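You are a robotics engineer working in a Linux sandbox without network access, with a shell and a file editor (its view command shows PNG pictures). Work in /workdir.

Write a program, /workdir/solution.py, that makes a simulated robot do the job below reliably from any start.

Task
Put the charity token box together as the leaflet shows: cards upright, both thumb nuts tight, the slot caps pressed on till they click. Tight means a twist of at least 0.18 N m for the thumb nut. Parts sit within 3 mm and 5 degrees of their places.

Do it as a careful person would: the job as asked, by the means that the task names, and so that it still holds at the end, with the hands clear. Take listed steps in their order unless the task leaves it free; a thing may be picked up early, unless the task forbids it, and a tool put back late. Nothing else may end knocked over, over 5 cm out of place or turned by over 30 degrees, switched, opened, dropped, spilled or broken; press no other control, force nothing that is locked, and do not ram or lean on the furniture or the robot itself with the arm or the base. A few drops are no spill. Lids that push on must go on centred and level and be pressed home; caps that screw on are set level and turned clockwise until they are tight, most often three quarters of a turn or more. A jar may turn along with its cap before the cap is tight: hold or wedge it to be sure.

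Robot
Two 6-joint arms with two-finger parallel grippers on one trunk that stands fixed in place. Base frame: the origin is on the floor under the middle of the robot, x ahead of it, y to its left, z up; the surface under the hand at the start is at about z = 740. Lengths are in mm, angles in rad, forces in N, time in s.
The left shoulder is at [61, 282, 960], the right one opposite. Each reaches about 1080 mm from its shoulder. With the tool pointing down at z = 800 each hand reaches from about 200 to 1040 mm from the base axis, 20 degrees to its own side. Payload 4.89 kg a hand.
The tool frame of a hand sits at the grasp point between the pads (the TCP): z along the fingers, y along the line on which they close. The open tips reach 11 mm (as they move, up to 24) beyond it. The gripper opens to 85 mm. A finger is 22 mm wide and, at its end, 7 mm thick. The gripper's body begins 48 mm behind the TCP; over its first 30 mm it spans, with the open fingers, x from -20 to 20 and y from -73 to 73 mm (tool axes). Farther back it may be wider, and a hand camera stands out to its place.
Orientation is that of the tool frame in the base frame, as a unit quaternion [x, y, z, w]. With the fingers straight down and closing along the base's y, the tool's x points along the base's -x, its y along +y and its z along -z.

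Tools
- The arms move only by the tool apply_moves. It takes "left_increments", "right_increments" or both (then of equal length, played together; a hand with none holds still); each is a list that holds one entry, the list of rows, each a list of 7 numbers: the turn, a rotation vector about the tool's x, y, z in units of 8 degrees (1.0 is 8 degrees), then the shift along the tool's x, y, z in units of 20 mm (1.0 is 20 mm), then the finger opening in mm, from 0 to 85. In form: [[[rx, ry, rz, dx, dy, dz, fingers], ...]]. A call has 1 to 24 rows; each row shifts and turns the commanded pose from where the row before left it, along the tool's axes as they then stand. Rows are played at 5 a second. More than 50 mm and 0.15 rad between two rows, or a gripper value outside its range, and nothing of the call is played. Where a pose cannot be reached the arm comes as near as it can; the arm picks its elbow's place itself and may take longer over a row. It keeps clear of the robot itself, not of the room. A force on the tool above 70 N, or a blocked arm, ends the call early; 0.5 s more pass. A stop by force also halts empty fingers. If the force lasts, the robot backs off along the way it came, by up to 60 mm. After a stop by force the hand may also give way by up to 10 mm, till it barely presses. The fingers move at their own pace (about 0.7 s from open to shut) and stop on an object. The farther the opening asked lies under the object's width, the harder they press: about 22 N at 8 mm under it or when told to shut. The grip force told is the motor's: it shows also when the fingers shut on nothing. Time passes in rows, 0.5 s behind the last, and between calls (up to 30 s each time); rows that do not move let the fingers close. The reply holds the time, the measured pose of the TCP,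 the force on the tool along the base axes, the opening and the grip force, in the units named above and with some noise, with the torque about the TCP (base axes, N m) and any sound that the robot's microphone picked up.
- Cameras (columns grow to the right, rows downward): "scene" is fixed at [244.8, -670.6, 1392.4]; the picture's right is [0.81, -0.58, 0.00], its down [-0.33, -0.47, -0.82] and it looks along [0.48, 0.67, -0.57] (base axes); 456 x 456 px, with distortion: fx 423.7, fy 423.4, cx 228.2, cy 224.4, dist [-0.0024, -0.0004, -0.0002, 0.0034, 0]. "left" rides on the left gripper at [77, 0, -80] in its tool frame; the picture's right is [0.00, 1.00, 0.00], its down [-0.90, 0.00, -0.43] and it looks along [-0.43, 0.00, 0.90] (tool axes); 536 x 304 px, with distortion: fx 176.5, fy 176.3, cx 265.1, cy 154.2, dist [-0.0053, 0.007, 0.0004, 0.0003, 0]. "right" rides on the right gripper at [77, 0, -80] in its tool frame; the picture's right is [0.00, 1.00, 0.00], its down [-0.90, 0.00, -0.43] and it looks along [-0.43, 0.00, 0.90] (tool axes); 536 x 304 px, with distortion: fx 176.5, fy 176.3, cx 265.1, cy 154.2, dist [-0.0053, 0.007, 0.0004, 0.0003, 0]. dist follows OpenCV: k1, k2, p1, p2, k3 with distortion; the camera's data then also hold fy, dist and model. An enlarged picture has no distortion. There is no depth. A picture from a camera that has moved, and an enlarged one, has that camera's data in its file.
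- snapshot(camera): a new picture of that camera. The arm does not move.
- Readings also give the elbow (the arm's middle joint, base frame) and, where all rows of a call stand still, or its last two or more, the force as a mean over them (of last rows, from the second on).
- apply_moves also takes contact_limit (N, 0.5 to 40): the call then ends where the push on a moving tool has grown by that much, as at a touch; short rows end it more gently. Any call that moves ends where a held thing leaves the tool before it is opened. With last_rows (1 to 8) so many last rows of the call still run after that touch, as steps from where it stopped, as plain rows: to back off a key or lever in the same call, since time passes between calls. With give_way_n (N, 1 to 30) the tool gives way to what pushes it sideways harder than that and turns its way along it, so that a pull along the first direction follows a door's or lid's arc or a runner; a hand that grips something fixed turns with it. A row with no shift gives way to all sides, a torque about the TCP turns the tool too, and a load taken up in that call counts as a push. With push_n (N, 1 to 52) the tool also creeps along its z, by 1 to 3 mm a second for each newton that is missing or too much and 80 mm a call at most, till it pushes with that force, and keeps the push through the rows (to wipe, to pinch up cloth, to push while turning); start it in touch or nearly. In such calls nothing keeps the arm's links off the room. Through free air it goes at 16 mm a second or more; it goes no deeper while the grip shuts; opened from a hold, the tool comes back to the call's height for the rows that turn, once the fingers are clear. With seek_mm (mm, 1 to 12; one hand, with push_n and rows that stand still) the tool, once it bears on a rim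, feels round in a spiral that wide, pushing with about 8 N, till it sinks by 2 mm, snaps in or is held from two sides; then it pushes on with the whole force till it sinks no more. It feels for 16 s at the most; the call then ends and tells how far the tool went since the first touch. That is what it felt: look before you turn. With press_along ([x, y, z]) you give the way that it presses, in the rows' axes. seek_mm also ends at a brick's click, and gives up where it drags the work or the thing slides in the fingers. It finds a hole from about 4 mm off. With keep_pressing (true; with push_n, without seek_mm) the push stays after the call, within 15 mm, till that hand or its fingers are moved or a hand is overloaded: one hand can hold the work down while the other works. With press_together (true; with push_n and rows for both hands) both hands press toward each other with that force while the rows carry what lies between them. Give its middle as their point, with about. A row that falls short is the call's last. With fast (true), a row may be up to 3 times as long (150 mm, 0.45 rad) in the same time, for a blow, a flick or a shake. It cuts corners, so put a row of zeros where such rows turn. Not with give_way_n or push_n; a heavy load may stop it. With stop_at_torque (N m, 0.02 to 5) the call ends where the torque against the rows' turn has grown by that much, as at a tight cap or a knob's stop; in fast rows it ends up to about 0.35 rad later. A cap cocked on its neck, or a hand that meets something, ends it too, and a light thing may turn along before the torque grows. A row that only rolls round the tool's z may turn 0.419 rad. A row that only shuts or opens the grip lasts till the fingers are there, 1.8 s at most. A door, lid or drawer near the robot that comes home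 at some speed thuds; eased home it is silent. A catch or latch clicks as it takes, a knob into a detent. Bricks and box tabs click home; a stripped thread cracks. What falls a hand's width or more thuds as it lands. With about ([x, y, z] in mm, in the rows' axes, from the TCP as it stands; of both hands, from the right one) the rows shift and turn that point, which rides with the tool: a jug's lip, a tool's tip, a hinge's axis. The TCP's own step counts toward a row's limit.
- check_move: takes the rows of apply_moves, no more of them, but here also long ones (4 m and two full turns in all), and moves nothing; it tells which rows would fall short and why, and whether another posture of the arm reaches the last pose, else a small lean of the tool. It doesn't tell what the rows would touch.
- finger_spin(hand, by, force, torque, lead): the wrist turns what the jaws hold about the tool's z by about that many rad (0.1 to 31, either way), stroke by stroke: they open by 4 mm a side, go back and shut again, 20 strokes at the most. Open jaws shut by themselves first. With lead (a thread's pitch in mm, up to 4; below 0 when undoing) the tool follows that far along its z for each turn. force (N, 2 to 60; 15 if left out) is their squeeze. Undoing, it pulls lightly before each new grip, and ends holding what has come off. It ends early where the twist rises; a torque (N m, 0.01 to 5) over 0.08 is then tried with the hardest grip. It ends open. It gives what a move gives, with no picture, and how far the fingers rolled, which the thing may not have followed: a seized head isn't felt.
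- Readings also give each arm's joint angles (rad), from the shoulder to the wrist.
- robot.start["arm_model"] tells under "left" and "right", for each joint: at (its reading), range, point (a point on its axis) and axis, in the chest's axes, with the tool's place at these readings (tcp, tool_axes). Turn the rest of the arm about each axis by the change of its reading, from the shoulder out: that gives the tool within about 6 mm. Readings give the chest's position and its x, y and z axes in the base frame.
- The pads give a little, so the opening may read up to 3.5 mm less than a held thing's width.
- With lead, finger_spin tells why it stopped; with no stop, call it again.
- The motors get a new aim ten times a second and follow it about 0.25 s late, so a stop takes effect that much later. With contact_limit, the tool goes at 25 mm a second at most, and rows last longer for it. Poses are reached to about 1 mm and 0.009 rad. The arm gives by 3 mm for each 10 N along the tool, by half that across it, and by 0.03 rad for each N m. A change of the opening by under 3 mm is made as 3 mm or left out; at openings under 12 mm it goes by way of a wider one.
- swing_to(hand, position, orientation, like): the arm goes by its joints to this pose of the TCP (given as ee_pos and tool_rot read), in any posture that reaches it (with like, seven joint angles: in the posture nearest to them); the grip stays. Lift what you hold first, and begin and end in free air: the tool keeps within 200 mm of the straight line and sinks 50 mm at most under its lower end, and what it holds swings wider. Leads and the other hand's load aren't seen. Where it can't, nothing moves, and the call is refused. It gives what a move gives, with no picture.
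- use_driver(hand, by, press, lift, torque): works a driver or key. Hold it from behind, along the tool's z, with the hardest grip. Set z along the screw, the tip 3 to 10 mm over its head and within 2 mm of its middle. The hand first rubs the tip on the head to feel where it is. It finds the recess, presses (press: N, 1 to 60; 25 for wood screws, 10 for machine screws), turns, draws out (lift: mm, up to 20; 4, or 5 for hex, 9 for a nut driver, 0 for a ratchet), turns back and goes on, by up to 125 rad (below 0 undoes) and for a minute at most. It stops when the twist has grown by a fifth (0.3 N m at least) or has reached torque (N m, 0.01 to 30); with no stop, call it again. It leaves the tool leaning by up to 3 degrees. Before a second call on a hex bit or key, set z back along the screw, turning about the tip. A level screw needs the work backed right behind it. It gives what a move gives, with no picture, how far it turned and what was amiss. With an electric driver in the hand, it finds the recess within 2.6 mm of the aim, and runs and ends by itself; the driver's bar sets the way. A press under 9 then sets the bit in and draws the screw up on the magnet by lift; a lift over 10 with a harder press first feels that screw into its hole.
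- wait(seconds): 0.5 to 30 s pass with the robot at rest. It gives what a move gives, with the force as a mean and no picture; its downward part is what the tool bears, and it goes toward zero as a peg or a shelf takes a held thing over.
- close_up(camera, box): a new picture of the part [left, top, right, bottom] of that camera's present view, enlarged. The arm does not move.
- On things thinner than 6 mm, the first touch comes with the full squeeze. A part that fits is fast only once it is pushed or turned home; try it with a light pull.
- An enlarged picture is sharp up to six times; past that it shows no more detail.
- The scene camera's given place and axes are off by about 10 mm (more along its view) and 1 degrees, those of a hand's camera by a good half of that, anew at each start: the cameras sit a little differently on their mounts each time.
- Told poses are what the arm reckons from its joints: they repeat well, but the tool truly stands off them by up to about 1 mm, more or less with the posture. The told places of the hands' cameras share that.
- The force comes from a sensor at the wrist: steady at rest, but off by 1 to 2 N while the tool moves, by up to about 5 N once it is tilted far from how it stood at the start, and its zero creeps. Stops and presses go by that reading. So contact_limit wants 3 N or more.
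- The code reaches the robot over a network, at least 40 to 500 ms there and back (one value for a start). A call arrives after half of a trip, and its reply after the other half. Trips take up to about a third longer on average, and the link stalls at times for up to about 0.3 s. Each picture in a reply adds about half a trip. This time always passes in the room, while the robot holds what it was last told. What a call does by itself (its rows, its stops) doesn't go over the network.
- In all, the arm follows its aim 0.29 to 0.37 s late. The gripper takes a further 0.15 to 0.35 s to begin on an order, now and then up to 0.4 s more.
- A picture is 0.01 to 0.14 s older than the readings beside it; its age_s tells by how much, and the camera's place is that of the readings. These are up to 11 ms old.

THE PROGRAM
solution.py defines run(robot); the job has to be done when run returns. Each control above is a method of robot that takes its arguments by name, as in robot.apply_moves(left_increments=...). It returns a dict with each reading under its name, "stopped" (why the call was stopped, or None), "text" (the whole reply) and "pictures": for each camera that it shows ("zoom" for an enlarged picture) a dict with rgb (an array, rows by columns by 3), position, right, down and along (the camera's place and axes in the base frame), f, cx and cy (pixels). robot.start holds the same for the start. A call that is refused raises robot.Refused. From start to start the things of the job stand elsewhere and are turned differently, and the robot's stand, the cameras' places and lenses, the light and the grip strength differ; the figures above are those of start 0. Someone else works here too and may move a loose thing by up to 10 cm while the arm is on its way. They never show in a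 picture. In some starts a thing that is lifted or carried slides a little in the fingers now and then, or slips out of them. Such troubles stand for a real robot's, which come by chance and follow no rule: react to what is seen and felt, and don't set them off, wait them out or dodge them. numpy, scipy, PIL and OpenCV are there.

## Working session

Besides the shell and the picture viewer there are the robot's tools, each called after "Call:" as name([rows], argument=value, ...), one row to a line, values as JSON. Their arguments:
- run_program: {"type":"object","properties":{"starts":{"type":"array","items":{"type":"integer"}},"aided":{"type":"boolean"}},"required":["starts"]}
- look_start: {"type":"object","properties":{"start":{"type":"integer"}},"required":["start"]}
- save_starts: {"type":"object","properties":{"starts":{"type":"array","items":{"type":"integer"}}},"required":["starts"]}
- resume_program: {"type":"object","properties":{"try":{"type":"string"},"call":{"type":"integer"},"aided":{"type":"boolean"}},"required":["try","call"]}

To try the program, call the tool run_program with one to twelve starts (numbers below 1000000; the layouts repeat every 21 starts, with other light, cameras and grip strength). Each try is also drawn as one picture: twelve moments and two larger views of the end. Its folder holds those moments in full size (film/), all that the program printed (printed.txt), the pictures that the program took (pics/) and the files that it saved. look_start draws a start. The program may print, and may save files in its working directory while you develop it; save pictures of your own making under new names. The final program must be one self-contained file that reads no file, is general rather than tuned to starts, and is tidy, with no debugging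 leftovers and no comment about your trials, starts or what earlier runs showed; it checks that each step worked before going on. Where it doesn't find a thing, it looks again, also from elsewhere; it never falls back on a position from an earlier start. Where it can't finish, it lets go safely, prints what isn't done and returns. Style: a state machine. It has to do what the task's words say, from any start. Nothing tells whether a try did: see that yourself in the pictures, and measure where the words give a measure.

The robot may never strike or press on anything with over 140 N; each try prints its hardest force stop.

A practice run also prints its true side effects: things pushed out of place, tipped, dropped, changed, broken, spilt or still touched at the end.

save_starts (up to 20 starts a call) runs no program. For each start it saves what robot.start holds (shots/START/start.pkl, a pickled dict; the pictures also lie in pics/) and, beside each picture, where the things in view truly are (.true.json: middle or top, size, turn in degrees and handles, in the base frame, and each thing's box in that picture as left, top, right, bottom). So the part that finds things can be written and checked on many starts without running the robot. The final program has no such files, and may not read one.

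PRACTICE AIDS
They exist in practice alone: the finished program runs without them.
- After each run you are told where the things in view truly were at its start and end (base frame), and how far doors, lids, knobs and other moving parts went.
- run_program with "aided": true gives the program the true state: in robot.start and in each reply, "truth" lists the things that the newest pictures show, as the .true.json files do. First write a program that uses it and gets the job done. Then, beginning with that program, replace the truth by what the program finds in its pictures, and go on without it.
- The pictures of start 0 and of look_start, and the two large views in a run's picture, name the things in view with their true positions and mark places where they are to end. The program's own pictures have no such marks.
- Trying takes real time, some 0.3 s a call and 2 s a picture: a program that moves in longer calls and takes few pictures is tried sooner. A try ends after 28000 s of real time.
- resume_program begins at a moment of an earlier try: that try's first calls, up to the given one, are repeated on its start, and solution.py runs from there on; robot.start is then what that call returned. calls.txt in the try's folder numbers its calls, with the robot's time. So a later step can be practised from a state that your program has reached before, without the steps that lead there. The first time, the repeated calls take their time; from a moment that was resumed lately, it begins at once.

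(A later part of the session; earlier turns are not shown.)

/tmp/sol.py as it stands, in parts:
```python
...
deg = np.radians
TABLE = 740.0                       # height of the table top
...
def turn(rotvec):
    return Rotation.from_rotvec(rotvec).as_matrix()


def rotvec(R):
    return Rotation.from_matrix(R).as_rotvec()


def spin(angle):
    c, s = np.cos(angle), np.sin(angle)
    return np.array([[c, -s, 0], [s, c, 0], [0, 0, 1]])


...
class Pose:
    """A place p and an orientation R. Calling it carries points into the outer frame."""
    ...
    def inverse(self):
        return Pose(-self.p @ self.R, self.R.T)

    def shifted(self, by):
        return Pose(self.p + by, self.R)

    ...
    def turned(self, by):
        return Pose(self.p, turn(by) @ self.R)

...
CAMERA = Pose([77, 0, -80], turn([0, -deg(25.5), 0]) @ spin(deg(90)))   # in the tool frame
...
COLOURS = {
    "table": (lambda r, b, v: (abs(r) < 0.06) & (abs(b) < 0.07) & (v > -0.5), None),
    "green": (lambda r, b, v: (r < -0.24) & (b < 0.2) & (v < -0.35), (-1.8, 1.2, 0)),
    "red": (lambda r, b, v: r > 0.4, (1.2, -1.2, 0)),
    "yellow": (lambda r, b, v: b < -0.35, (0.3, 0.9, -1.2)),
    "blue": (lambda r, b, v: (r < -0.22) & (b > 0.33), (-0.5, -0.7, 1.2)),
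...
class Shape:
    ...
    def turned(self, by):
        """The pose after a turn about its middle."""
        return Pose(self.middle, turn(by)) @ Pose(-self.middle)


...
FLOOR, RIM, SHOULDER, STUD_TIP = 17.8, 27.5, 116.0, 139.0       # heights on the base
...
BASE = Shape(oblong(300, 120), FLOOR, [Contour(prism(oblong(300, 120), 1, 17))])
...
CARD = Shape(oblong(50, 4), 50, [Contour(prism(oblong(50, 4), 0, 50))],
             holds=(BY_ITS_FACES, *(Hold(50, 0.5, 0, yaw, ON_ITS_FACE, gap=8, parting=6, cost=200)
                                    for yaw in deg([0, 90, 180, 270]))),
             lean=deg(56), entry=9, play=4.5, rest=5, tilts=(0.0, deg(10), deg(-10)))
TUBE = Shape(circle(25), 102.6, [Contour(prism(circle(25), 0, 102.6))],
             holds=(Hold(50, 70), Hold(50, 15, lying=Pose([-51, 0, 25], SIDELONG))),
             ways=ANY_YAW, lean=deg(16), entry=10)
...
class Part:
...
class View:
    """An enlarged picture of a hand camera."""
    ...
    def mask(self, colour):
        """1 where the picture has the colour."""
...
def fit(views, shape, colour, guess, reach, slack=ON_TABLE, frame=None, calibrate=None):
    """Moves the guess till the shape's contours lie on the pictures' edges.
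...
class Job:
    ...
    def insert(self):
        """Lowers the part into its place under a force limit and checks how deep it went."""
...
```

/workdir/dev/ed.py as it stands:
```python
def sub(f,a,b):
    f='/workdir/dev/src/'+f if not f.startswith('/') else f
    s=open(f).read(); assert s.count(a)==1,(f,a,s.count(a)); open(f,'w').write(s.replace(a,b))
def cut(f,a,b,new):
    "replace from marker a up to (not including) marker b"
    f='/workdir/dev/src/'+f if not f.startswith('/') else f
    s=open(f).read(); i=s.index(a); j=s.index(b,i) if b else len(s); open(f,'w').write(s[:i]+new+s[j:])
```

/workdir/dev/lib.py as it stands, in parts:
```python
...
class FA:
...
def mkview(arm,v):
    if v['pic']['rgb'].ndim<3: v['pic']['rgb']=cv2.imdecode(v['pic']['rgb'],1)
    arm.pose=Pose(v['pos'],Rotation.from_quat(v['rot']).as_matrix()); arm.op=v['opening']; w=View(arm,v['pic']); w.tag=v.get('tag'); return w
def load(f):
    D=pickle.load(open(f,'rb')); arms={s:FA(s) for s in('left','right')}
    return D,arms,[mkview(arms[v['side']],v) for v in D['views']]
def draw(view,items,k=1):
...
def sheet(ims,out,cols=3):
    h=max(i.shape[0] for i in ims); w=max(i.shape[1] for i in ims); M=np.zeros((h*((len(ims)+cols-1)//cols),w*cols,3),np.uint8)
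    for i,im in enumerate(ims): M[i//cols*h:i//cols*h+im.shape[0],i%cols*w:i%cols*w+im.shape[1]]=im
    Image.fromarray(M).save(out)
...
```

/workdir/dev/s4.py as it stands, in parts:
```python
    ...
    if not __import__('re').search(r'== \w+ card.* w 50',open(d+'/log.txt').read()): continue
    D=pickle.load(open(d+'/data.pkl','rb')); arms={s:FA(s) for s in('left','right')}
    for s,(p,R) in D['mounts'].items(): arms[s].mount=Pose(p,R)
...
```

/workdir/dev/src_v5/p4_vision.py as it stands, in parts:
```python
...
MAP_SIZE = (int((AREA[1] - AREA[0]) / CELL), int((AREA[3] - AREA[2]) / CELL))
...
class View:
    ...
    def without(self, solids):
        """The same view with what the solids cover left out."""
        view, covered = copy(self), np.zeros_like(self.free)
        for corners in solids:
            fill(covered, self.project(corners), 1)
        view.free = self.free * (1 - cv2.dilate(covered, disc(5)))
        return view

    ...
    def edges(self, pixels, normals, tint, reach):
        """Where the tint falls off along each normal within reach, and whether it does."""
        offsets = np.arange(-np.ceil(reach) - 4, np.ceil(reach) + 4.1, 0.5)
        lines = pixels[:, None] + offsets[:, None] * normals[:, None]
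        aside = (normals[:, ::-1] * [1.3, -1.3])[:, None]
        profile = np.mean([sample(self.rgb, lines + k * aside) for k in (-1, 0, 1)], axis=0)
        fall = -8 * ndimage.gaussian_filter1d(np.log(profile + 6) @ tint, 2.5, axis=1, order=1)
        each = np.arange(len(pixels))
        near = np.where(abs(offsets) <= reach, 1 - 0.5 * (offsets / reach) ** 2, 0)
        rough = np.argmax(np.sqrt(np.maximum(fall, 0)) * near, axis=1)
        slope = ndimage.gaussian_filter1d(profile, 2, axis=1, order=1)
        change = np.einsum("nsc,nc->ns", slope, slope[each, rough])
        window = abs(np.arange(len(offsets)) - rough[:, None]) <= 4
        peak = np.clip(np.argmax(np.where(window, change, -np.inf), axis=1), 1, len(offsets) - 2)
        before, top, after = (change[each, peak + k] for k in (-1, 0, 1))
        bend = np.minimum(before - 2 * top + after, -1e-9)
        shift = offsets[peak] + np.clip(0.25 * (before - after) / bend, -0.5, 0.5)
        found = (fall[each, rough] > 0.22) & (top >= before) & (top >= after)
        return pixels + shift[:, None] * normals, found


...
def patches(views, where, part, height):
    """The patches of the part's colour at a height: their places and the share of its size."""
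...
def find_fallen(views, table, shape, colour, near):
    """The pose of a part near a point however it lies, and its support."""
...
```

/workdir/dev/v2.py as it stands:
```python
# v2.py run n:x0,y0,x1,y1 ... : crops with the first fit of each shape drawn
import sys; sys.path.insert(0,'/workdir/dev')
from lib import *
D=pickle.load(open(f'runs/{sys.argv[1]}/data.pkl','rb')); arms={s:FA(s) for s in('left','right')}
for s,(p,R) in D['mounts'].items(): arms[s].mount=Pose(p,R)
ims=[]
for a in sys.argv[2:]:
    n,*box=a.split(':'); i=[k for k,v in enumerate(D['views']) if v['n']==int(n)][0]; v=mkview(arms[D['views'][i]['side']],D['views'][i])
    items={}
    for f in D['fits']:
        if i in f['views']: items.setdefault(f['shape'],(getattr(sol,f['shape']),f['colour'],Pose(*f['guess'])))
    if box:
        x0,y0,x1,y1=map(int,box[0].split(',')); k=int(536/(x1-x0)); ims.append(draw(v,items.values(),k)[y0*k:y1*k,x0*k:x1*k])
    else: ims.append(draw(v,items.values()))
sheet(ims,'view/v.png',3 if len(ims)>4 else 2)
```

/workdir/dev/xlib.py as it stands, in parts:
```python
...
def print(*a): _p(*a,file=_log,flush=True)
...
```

View /workdir/view/v.png

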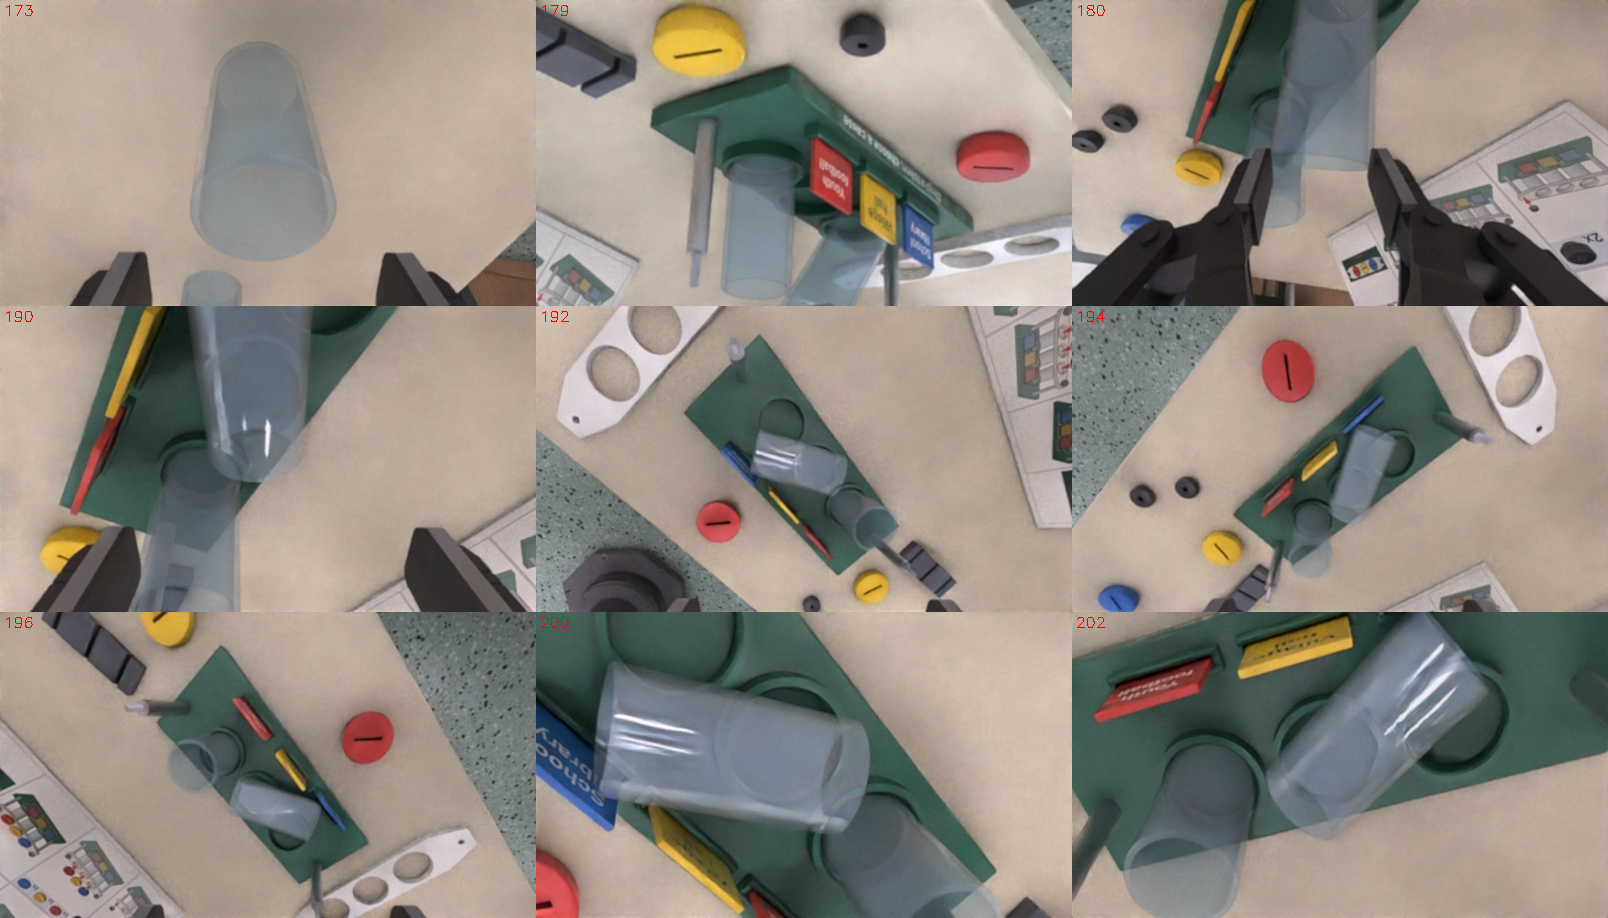

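```bash
cd /workdir/dev; cat x7.py | head -40; cat > u1.py <<'E'
import sys,json; sys.path.insert(0,'/workdir/dev')
from lib import *
A=FA('left')
def pv(n,op=85,arm=A,run='025_start1044'):
    f=f'/workdir/runs/{run}/pics/{n:03d}_zoom'; p=json.load(open(f+'.json')); p['rgb']=cv2.imread(f+'.png')[...,::-1]
    arm.pose=Pose(p['position'],turn(rotvec(np.transpose([p['right'],p['down'],p['along']]))))@CAMERA.inverse(); arm.op=op
    return View(arm,p)
base=Pose([885,-28,TABLE],spin(deg(-95)))
cal=[pv(n) for n in (44,46,49,52,54,57,61)]
for r in (20,8): base,s=fit(cal,BASE,'green',base,r,(30,30,.3,1e-4,1e-4,.3),calibrate=A)
if __name__=='__main__':
    print(base.p,s,A.mount.p)
    ims=[]
    for n,pts in((192,[(262,155),(322,200),(230,80)]),(200,[(150,140),(240,150),(380,230),(440,280),(290,250)]),(202,[(270,130),(140,175),(110,270),(200,110)])):
        v=pv(n); m=v.mask('clear')
        for x,y in pts: print(n,(x,y),v.tones[:,y-2:y+3,x-2:x+3].mean((1,2)),np.log(v.rgb[y-2:y+3,x-2:x+3].mean((0,1))+6)@COLOURS['clear'][1])
        print('table',np.log(v.rgb[20:40,440:460].mean((0,1))+6)@COLOURS['clear'][1])
        ims.append(np.uint8(v.rgb*(.5+.5*m[...,None])))
    sheet(ims,'/workdir/view/v.png',3)
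E
python3 u1.py
```

```text
# ---- experiment: drop things and look at them
def _exp(self):
    seed = int(abs(self.link.reading['left_ee_pos'][0] * 10 + self.link.reading['right_ee_pos'][1] * 1000)); rng = np.random.default_rng(seed)
    self.survey(); self.calibrate(); self.take_stock()
    parts = list(self.parts); order = [0, 1, 2, 7, 8, 9, 10, 11, 3, 4, 6]
    for i in order:
        part = parts[i]
        if not part.pose: continue
        S = part.shape; P = Planner(self.arms, self.relief(part), part)
        flip = S in (NUT, CAP) and rng.random() < 0.7
        best = None
        for (arm, hold), c in P.picks.items():
            c = c + (-2.5 * abs(np.degrees(LEANS))[:, None] if flip else 0)
            l, y = np.unravel_index(np.argmin(c), c.shape)
            if not best or c[l, y] < best[0]: best = (c[l, y], arm, hold, l, y)
        if not best: continue
        _, arm, hold, l, y = best
        self.plan = Plan(0, arm, part, hold, grips(S, hold)[0][l][y], Pose(), Pose())
        if self.locate().__name__ == 'search' or self.pick().__name__ == 'search': continue
        key = {'CARD': part.colour + ' cause', 'CAP': part.colour + ' slot', 'TUBE': 'tube', 'NUT': 'nut', 'PLATE': 'plate'}[_NAMES[S]]
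        others = [q.pose.p for q in parts if q.shape is S and q is not part and q.pose]
        mode = rng.choice(['lift', 'lift', 'spot', 'box']) if S is CARD else rng.choice(['spot', 'spot', 'spot', 'box']) if S is not PLATE else rng.choice(['lift', 'box'])
        if flip: mode = 'spot'
        if mode == 'lift':
            arm.move(arm.pose.raised(20)); arm.move(arm.pose.shifted([*rng.normal(0, 6, 2), rng.uniform(5, 90)]).turned(rng.normal(0, .1, 3)))
        else:
            spots = free_spots(TUBE, P.relief, self.table)
            at = spots[rng.integers(min(len(spots), 15))].p if mode == 'spot' else self.base.pose([rng.uniform(-160, 160), rng.uniform(-80, 30), 0])
            tilt = turn([0, (np.sign(LEANS[l]) * deg(rng.uniform(45, 75)) if flip else deg(rng.choice([-1, 1]) * rng.uniform(30, 45)) if S is TUBE else 0), 0])
            R = spin(arm.bearing(at) + (0 if flip else rng.uniform(-2, 2))) @ tilt @ turn(rng.normal(0, .1, 3)) @ DOWN
            arm.travel(arm.aloft(Pose(at, R)))
        at = (arm.pose @ self.held).p
        arm.grip(hold.width + 14); self.held, arm.load = None, NOTHING; arm.grip(85)
        at = np.array([at[0], at[1], TABLE]); _S['state'] = f'wide {i} {mode}'
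        self.view_from(arm, at, 400)
        T = [t for t in _S['truth'] if key in t['name'] and (S not in (TUBE, NUT) or all(np.linalg.norm((o - t['centre'])[:2]) > 8 for o in others))]
        if not T: _log('  LOST', key, mode); part.pose = None; continue
        t = min(T, key=lambda t: np.linalg.norm(at - t['centre'])); c = np.array(t['centre'])
        _log(f"  DROP {key} {mode} flip={flip} lean {np.degrees(LEANS[l]):.0f} moved {np.linalg.norm((c - at)[:2]):.0f} z {c[2]} tilt {t['tilt']} size {t['size']}")
[885.78 -28.4  740.17] 0.9093264248704663 [-4.74  5.2   8.29]
192 (262, 155) [-0.12  0.19 -0.04] 0.6712150573730469
192 (322, 200) [-0.19  0.13 -0.64] 0.43064212799072266
192 (230, 80) [-0.32  0.04 -0.7 ] 0.18201160430908203
table -0.18333816528320312
200 (150, 140) [-0.12  0.18  0.01] 0.634552001953125
200 (240, 150) [-0.18  0.19 -0.31] 0.8459596633911133
200 (380, 230) [-0.11  0.11 -0.56] 0.24054336547851562
200 (440, 280) [-0.12  0.11 -0.2 ] 0.24634361267089844
200 (290, 250) [-0.37  0.04 -1.22] 0.2978811264038086
table -0.6977558135986328
202 (270, 130) [-0.18  0.18 -0.25] 0.7720870971679688
202 (140, 175) [-0.21  0.14 -0.64] 0.5511445999145508
202 (110, 270) [-0.12  0.09 -0.18] 0.09295463562011719
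202 (200, 110) [-0.32  0.04 -0.73] 0.15256881713867188
table 0.12679100036621094
```

View /workdir/view/v.png

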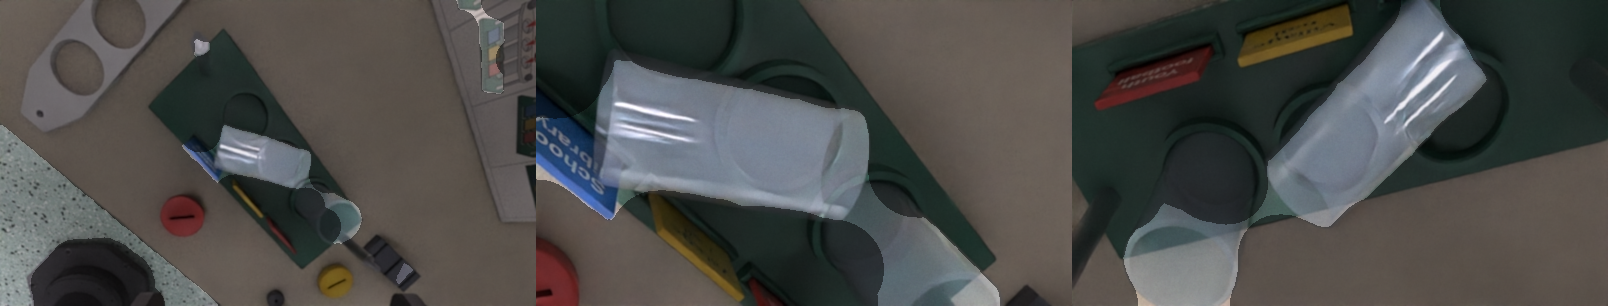

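```bash
cd /workdir/dev; python3 - <<'E'
from ed import *
sub('p4_vision.py','''        fall = -8 * ndimage.gaussian_filter1d(np.log(profile + 6) @ tint, 2.5, axis=1, order=1)
''','''        tints = np.log(profile + 6) @ np.atleast_2d(tint).T
        fall = -8 * ndimage.gaussian_filter1d(tints, 2.5, axis=1, order=1).min(axis=2)
''')
E
cat > u2.py <<'E'
from u1 import *
seat=base@Pose([68,18,FLOOR]); others=[seat(TUBE.corners)]
table=np.ones(MAP_SIZE[::-1],bool)
T0=COLOURS['clear']; ims=[]
TINTS=[(-2,-4,6.),[(-2,-4,6.),(1.,0,0)],[(-2,-4,6.),(1.5,-2.5,1.5)],[(-2,-4,6.),(2.5,-5,2.8)],(0.5,-5,4.8)]
for t in TINTS:
    COLOURS['clear']=(T0[0],t)
    wide=[pv(n).without(others) for n in (192,194,196)]
    pa=patches(wide,table,Part(TUBE,'clear'),TABLE); pt=min(pa,key=lambda p:np.linalg.norm(p[0]-base.p))[0]
    views=[pv(n).without(others+[(base@Pose([x,-44,FLOOR]))(CARD.corners) for x in (-68,0,68)]) for n in (200,202,204)]
    p,s=find_fallen(views,table,TUBE,'clear',pt); print(t,pt,p(TUBE.middle),np.degrees(p.tilt),s)
    if len(ims)<6 and t in (TINTS[0],TINTS[2]): ims+=[draw(v,[(TUBE,'clear',p)]) for v in views]
sheet(ims,'/workdir/view/v.png',3)
R={}
for d in sorted(glob.glob('/workdir/runs/02[34]*'))[::2]:
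    D=pickle.load(open(d+'/data.pkl','rb')); arms={s:FA(s) for s in('left','right')}
    for s,(p,Q) in D['mounts'].items(): arms[s].mount=Pose(p,Q)
    done=set()
    for f in D['fits']:
        if f['shape']!='TUBE' or f['state'] not in('pick','align','check','inspect') or tuple(f['views']) in done: continue
        done.add(tuple(f['views'])); V=[mkview(arms[D['views'][i]['side']],D['views'][i]) for i in f['views']]
        T=[np.array(t['centre']) for t in D['views'][f['views'][-1]]['truth'] if 'tube' in t['name']]; g=Pose(*f['guess'])
        if not T: continue
        c=min(T,key=lambda c:np.linalg.norm(c-g(TUBE.middle)))
        if np.linalg.norm(c-g(TUBE.middle))>3: continue
        for k,t in enumerate(TINTS):
            COLOURS['clear']=(T0[0],t); fr=f['frame'] and Pose(*f['frame'])
            p,s=fit(V,TUBE,'clear',g,f['reach'],f['slack'],fr)
            w=fit(V,TUBE,'clear',g@TUBE.turned([.3,.3,0]).shifted([8,0,-15]),f['reach'],f['slack'],fr)[1]
            R.setdefault((f['state'],k),[]).append([s,np.linalg.norm((c-p(TUBE.middle))[:2]),abs((c-p(TUBE.middle))[2]),w])
for k in sorted(R):
    a=np.array(R[k]); print(k,len(a),'sup',np.percentile(a[:,0],[0,10,50]),'xy',np.percentile(a[:,1],[50,100]),'z',np.percentile(a[:,2],[50,100]),'wrong',np.percentile(a[:,3],[50,100]))
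E
python3 u2.py
```

```text
(-2, -4, 6.0) [902.07 -10.62 740.  ] [887.59  -2.75 795.83] 88.79699654607194 0.34983498349834985
[(-2, -4, 6.0), (1.0, 0, 0)] [902.07 -10.62 740.  ] [888.59  -3.44 793.59] 91.90299915504602 0.9147540983606557
[(-2, -4, 6.0), (1.5, -2.5, 1.5)] [902.07 -10.62 740.  ] [888.56  -3.46 793.68] 91.99771978945536 0.9278688524590164
[(-2, -4, 6.0), (2.5, -5, 2.8)] [902.07 -10.62 740.  ] [888.59  -3.48 793.46] 92.02002803963067 0.9278688524590164
(0.5, -5, 4.8) [902.07 -10.62 740.  ] [888.6   -3.47 793.51] 92.03090828658794 0.9180327868852459
('align', 0) 21 sup [0.45 0.5  0.64] xy [0.61 1.47] z [0.44 1.18] wrong [0.08 0.12]
('align', 1) 21 sup [0.7  0.74 0.81] xy [0.6  1.48] z [0.43 1.13] wrong [0.1  0.17]
('align', 2) 21 sup [0.72 0.75 0.82] xy [0.56 1.48] z [0.4 1.1] wrong [0.12 0.16]
('align', 3) 21 sup [0.75 0.78 0.87] xy [0.55 1.46] z [0.4 1.1] wrong [0.13 0.18]
('align', 4) 21 sup [0.53 0.57 0.65] xy [0.77 1.51] z [0.32 1.02] wrong [0.08 0.12]
('check', 0) 24 sup [0.45 0.47 0.56] xy [0.74 1.76] z [0.45 1.14] wrong [0.27 0.35]
('check', 1) 24 sup [0.65 0.69 0.78] xy [1.37 2.52] z [0.35 0.96] wrong [0.29 0.34]
('check', 2) 24 sup [0.66 0.68 0.77] xy [1.36 2.53] z [0.44 1.51] wrong [0.28 0.35]
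('check', 3) 24 sup [0.69 0.74 0.8 ] xy [1.32 2.52] z [0.45 1.11] wrong [0.3  0.38]
('check', 4) 24 sup [0.56 0.59 0.67] xy [1.26 2.36] z [0.48 1.09] wrong [0.08 0.16]
('inspect', 0) 2 sup [0.58 0.61 0.7 ] xy [0.87 0.98] z [0.49 0.95] wrong [0.13 0.15]
('inspect', 1) 2 sup [0.64 0.67 0.8 ] xy [1.01 1.34] z [0.27 0.51] wrong [0.19 0.26]
('inspect', 2) 2 sup [0.68 0.71 0.82] xy [1.2  1.33] z [0.32 0.51] wrong [0.16 0.21]
('inspect', 3) 2 sup [0.73 0.75 0.84] xy [1.55 1.75] z [0.31 0.49] wrong [0.19 0.24]
('inspect', 4) 2 sup [0.71 0.73 0.81] xy [1.2  1.39] z [0.28 0.44] wrong [0.13 0.17]
('pick', 0) 31 sup [0.61 0.77 0.93] xy [0.71 1.54] z [0.31 0.32] wrong [0.09 0.23]
('pick', 1) 31 sup [0.78 0.85 0.93] xy [0.71 1.55] z [0.31 0.32] wrong [0.11 0.23]
('pick', 2) 31 sup [0.78 0.85 0.93] xy [0.71 1.55] z [0.31 0.32] wrong [0.11 0.23]
('pick', 3) 31 sup [0.78 0.84 0.93] xy [0.71 1.55] z [0.31 0.32] wrong [0.1  0.24]
('pick', 4) 31 sup [0.29 0.41 0.48] xy [0.75 1.62] z [0.31 0.31] wrong [0.16 0.23]
```

View /workdir/view/v.png

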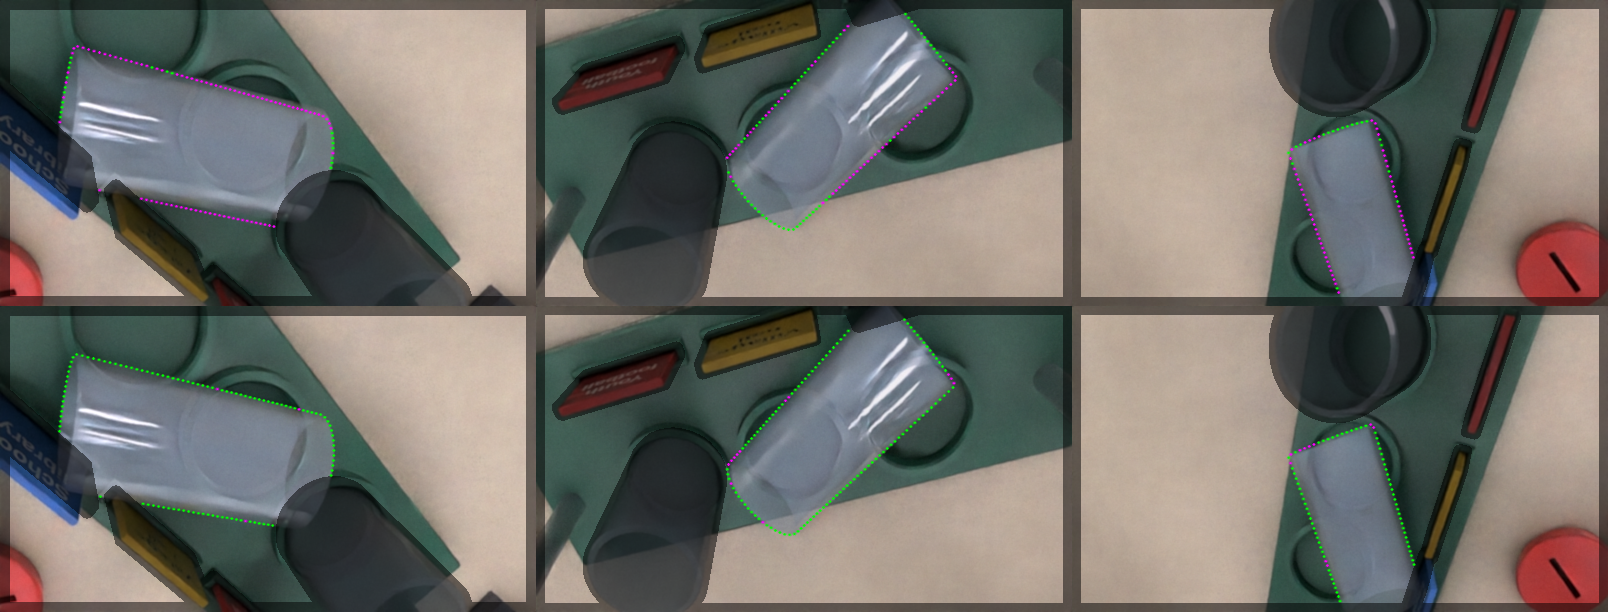

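```bash
cd /workdir; python3 - <<'E'
import glob,re,collections,numpy as np
S=collections.defaultdict(list)
for f in sorted(glob.glob('/workdir/runs/02[0134]*/log.txt')):
    st=None; cur=[]
    for l in open(f):
        m=re.match(r'  \[(\w+)\] (#\d+)',l)
        if m:
            if cur:
                last=[c for c in cur if c[1]==cur[-1][1]]; b=last[0]
                for c in last[1:]:
                    if c[2]>=b[2]+.15: b=c
                S[st,b[0]].append((b[2],b[3],f.split('/')[-2],b[1]))
            st=m.group(1); cur=[]
        m=re.match(r'    fit (\w+) \w+ #(\d+) sup=([\d.]+) .* r=\[(.*?)\]',l)
        if m and st in('align','set_down') and m.group(1) not in('BASE','SOCKETS'):
            c=(m.group(1),m.group(2),float(m.group(3)),abs(np.array(m.group(4).split(),float)).max())
            cur=[x for x in cur if x[0]==c[0]]+[c]
for k in sorted(S):
    a=sorted(S[k]); print(k,len(a),'lowest',[(x[0],x[2][:3]+x[2][9:],x[3]) for x in a[:4]],'turn',sorted(float(x[1]) for x in a)[-3:])
E
```

```text
('align', 'CAP') 113 lowest [(0.81, '02449', '347'), (0.81, '0239', '286'), (0.82, '0239', '337'), (0.84, '02315', '453')] turn [1.33, 1.54, 1.64]
('align', 'CARD') 184 lowest [(0.38, '02016', '150'), (0.38, '02016', '114'), (0.38, '02016', '144'), (0.42, '02016', '120')] turn [1.47, 1.5, 1.66]
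('align', 'NUT') 84 lowest [(0.95, '0203', '264'), (0.97, '02110', '189'), (0.98, '02454', '389'), (0.98, '0217', '242')] turn [1.6, 1.61, 1.66]
('align', 'PLATE') 55 lowest [(0.16, '0206', '209'), (0.16, '0206', '202'), (0.17, '0206', '223'), (0.17, '0206', '188')] turn [3.64, 3.92, 5.0]
('align', 'TUBE') 113 lowest [(0.17, '02449', '148'), (0.36, '02454', '149'), (0.41, '02114', '148'), (0.43, '02454', '131')] turn [1.61, 1.66, 1.85]
('set_down', 'CAP') 13 lowest [(0.68, '0235', '537'), (0.7, '02449', '112'), (0.77, '02026', '637'), (0.79, '0235', '496')] turn [0.97, 1.16, 1.33]
('set_down', 'CARD') 1 lowest [(0.88, '02019', '108')] turn [2.37]
('set_down', 'NUT') 32 lowest [(0.47, '02110', '213'), (0.49, '02450', '245'), (0.51, '02010', '376'), (0.51, '0217', '226')] turn [2.64, 5.34, 8.83]
('set_down', 'PLATE') 18 lowest [(0.75, '02444', '174'), (0.78, '02317', '212'), (0.79, '0212', '174'), (0.81, '0239', '195')] turn [0.29, 0.5, 4.66]
('set_down', 'TUBE') 26 lowest [(0.82, '0208', '172'), (0.83, '0239', '162'), (0.83, '02450', '166'), (0.85, '0217', '149')] turn [1.15, 1.48, 1.92]
```

```bash
cd /workdir; grep -B3 -A9 "fit TUBE clear #148" runs/024_start49/log.txt | cut -c1-175 | head -18; echo; grep -B2 -A4 "fit PLATE white #188" runs/020_start6/log.txt | cut -c1-175 | head -12; python3 dev/v2.py 020_start6 187 188; cp view/v.png view/a.png;  python3 dev/v2.py 024_start49 147 148; python3 -c "
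import cv2,numpy as np; cv2.imwrite('view/v.png',np.vstack([cv2.imread('view/a.png'),cv2.imread('view/v.png')]))"
```

```text
  [align] #146 t=231.7
    fit BASE green #147 sup=0.88 at=[836.35 -59.34 740.  ] d=[0.77 0.47 0.  ] r=[ 0.   -0.   -0.12] TRUE-est=[-0.4 -0.7 -0.5] yaw0.4 tilt0
    fit SOCKETS green #148 sup=0.81 at=[835.55 -59.88 740.  ] d=[-0.04 -0.08  0.  ] r=[-0.    0.   -0.07] TRUE-est=[ 0.5 -0.1 -0.5] yaw0.4 tilt0
    fit TUBE clear #148 sup=0.17 at=[854.59 -61.02 789.39] d=[ 0.51  0.22 -1.9 ] r=[-0.03  0.15  0.02] TRUE-est=[  0.7  -0.1 -30.7] yaw-0.0 tilt0
    fit TUBE clear #148 sup=0.18 at=[854.49 -60.81 784.5 ] d=[ 0.73  0.2  -2.05] r=[-0.02  0.3   0.02] TRUE-est=[  0.7  -0.1 -25.8] yaw-0.0 tilt0
    fit TUBE clear #148 sup=0.29 at=[853.24 -58.18 776.8 ] d=[4.07 0.11 0.1 ] r=[-0.01  2.18 -0.  ] TRUE-est=[  1.3  -1.2 -18.1] yaw-0.0 tilt0
    fit TUBE clear #148 sup=0.28 at=[853.3  -58.52 775.98] d=[ 3.    0.05 -3.96] r=[ 0.02  2.34 -0.03] TRUE-est=[  1.1  -0.8 -17.2] yaw-0.0 tilt0
    fit TUBE clear #148 sup=0.23 at=[854.73 -61.42 767.84] d=[ 0.37  0.17 -0.29] r=[ 0.   -0.37 -0.  ] TRUE-est=[ 0.7 -0.1 -9.1] yaw-0.0 tilt0
  [insert] #148 t=231.7
    SHORT left by 12 of [853.11 -61.3  868.6 ]
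    #151 apply_moves t=236.2 ['contact_limit'] p=[853.6, -60.7, 863.1] F=[-0.2, -0.8, 1.7] T=[0.06, 0.02, 0.02] op=49.0 stopped in row 3 (left hand): TOUCH
    #152 apply_moves t=253.6 ['push_n', 'press_along', 'seek_mm'] p=[854.8, -61.9, 862.9] F=[-0.9, 2.5, 7.1] T=[0.24, -0.07, 0.1] op=49.3 the left tool went since the first to
    SHORT left by 4 of [853.11 -61.3  874.6 ]
  [align] #153 t=254.5
    fit BASE green #154 sup=0.84 at=[836.28 -59.5  740.  ] d=[0.69 0.31 0.  ] r=[ 0.   -0.   -0.12] TRUE-est=[-0.3 -0.5 -0.5] yaw0.4 tilt0
    fit SOCKETS green #155 sup=0.86 at=[835.7  -59.83 740.  ] d=[ 0.11 -0.03  0.  ] r=[-0.   -0.   -0.02] TRUE-est=[ 0.3 -0.2 -0.5] yaw0.3 tilt0
    fit TUBE clear #155 sup=0.41 at=[852.79 -60.73 774.04] d=[2.25 0.83 3.23] r=[-0.34  1.    0.24] TRUE-est=[ 0.2 -1.4 -8.3] yaw-0.0 tilt1

    fit SOCKETS green #187 sup=0.61 at=[792.99  45.53 740.  ] d=[-0.79  1.08  0.  ] r=[ 0.   -0.   -0.06] TRUE-est=[ 0.  -1.5 -0.5] yaw0.1 tilt0
    fit SOCKETS green #188 sup=0.00 at=[793.77  44.45 740.  ] d=[0. 0. 0.] r=[0. 0. 0.] TRUE-est=[-0.8 -0.4 -0.5] yaw-0.0 tilt0
    fit PLATE white #188 sup=0.17 at=[812.44  44.54 890.76] d=[-0.48 -0.57  2.  ] r=[ 0.07 -2.73 -0.18] TRUE-est=[ 3.6 91.7  2.2] yaw-0.4 tilt0
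    fit PLATE white #188 sup=0.20 at=[811.82  42.76 887.85] d=[ 1.5  -0.03  0.07] r=[-0.02 -4.94  0.38] TRUE-est=[ 4.2 93.8  5.2] yaw0.1 tilt0
    fit PLATE white #188 sup=0.14 at=[811.11  44.99 883.91] d=[-0.6   0.74 -1.18] r=[-0.14 -3.86 -0.58] TRUE-est=[ 4.9 91.4  9.1] yaw-0.8 tilt0
    fit PLATE white #188 sup=0.08 at=[811.95  44.09 878.16] d=[ 0.2  -0.12 -0.35] r=[ 0.01 -0.78  0.73] TRUE-est=[ 4.  92.  14.8] yaw0.5 tilt0
    fit PLATE white #188 sup=0.10 at=[811.84  43.98 874.45] d=[ 0.43 -0.03 -1.62] r=[-0.04  1.24  1.04] TRUE-est=[ 4.1 91.9 18.6] yaw0.9 tilt0
  [insert] #188 t=353.0
    #191 apply_moves t=359.2 ['contact_limit'] p=[812.0, 44.3, 897.3] F=[0.1, -2.3, -1.7] T=[-0.16, 0.01, 0.01] op=61.2 stopped in row 7 (left hand): TOUCH
    #192 apply_moves t=378.0 ['push_n', 'press_along', 'seek_mm'] p=[809.7, 38.9, 883.0] F=[1.7, 0.0, 7.1] T=[-0.24, 0.16, 0.03] op=60.9 the left tool went since the first tou
    SHORT left by 4 of [812.21  45.15 915.41]
```

View /workdir/view/v.png

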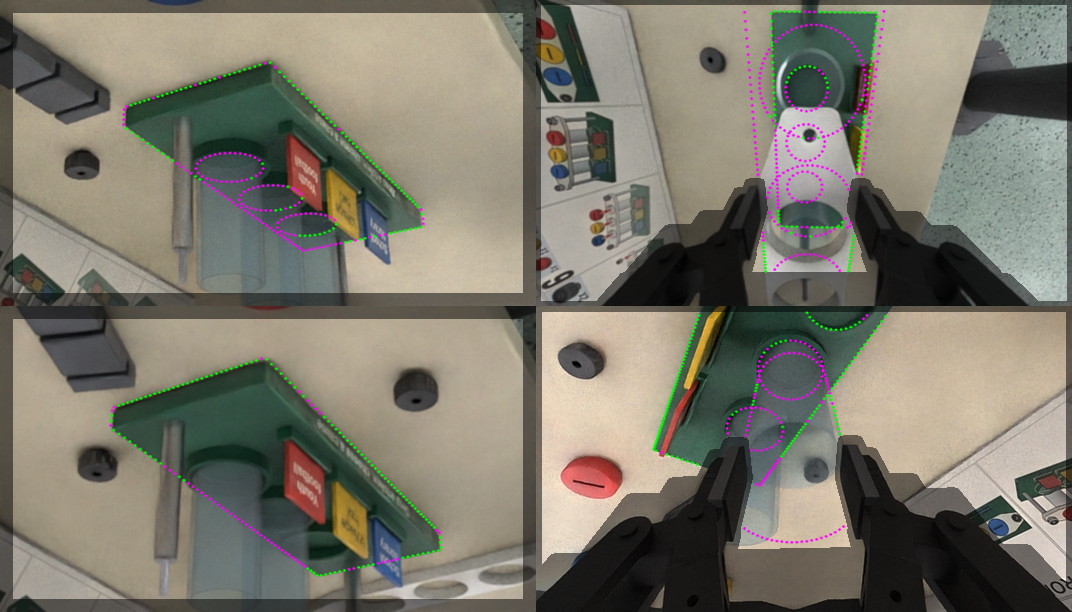

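```bash
cd /workdir; md5sum solution.py dev/final_v5.py; wc -l dev/src/*; diff -r dev/src dev/src_v5; cat dev/build.sh
```

```text
e985dda5986337cc3a779d1d34032cab  solution.py
e985dda5986337cc3a779d1d34032cab  dev/final_v5.py
  107 dev/src/p1_geom.py
  211 dev/src/p2_arm.py
  191 dev/src/p3_shapes.py
  378 dev/src/p4_vision.py
  177 dev/src/p5_plan.py
  626 dev/src/p6_job.py
 1690 total
diff -r dev/src/p4_vision.py dev/src_v5/p4_vision.py
123,124c123
<         tints = np.log(profile + 6) @ np.atleast_2d(tint).T
<         fall = -8 * ndimage.gaussian_filter1d(tints, 2.5, axis=1, order=1).min(axis=2)
---
>         fall = -8 * ndimage.gaussian_filter1d(np.log(profile + 6) @ tint, 2.5, axis=1, order=1)
#!/bin/bash
# build.sh [final] [extra file]
cd /workdir; cat dev/src/p*.py > solution.py
if [ "$1" != final ]; then
  python3 - <<'P' >> solution.py
import re
s=open('/workdir/dev/src/p6_job.py').read(); s=s[s.index('# ---- states'):]
print('\nSTATES_ =',re.findall(r'def (\w+)\(self\):',s))
P
  cat dev/probe.py $1 >> solution.py
fi
python3 -c "import solution" && grep -c "" solution.py; grep "^STATES_" solution.py
```

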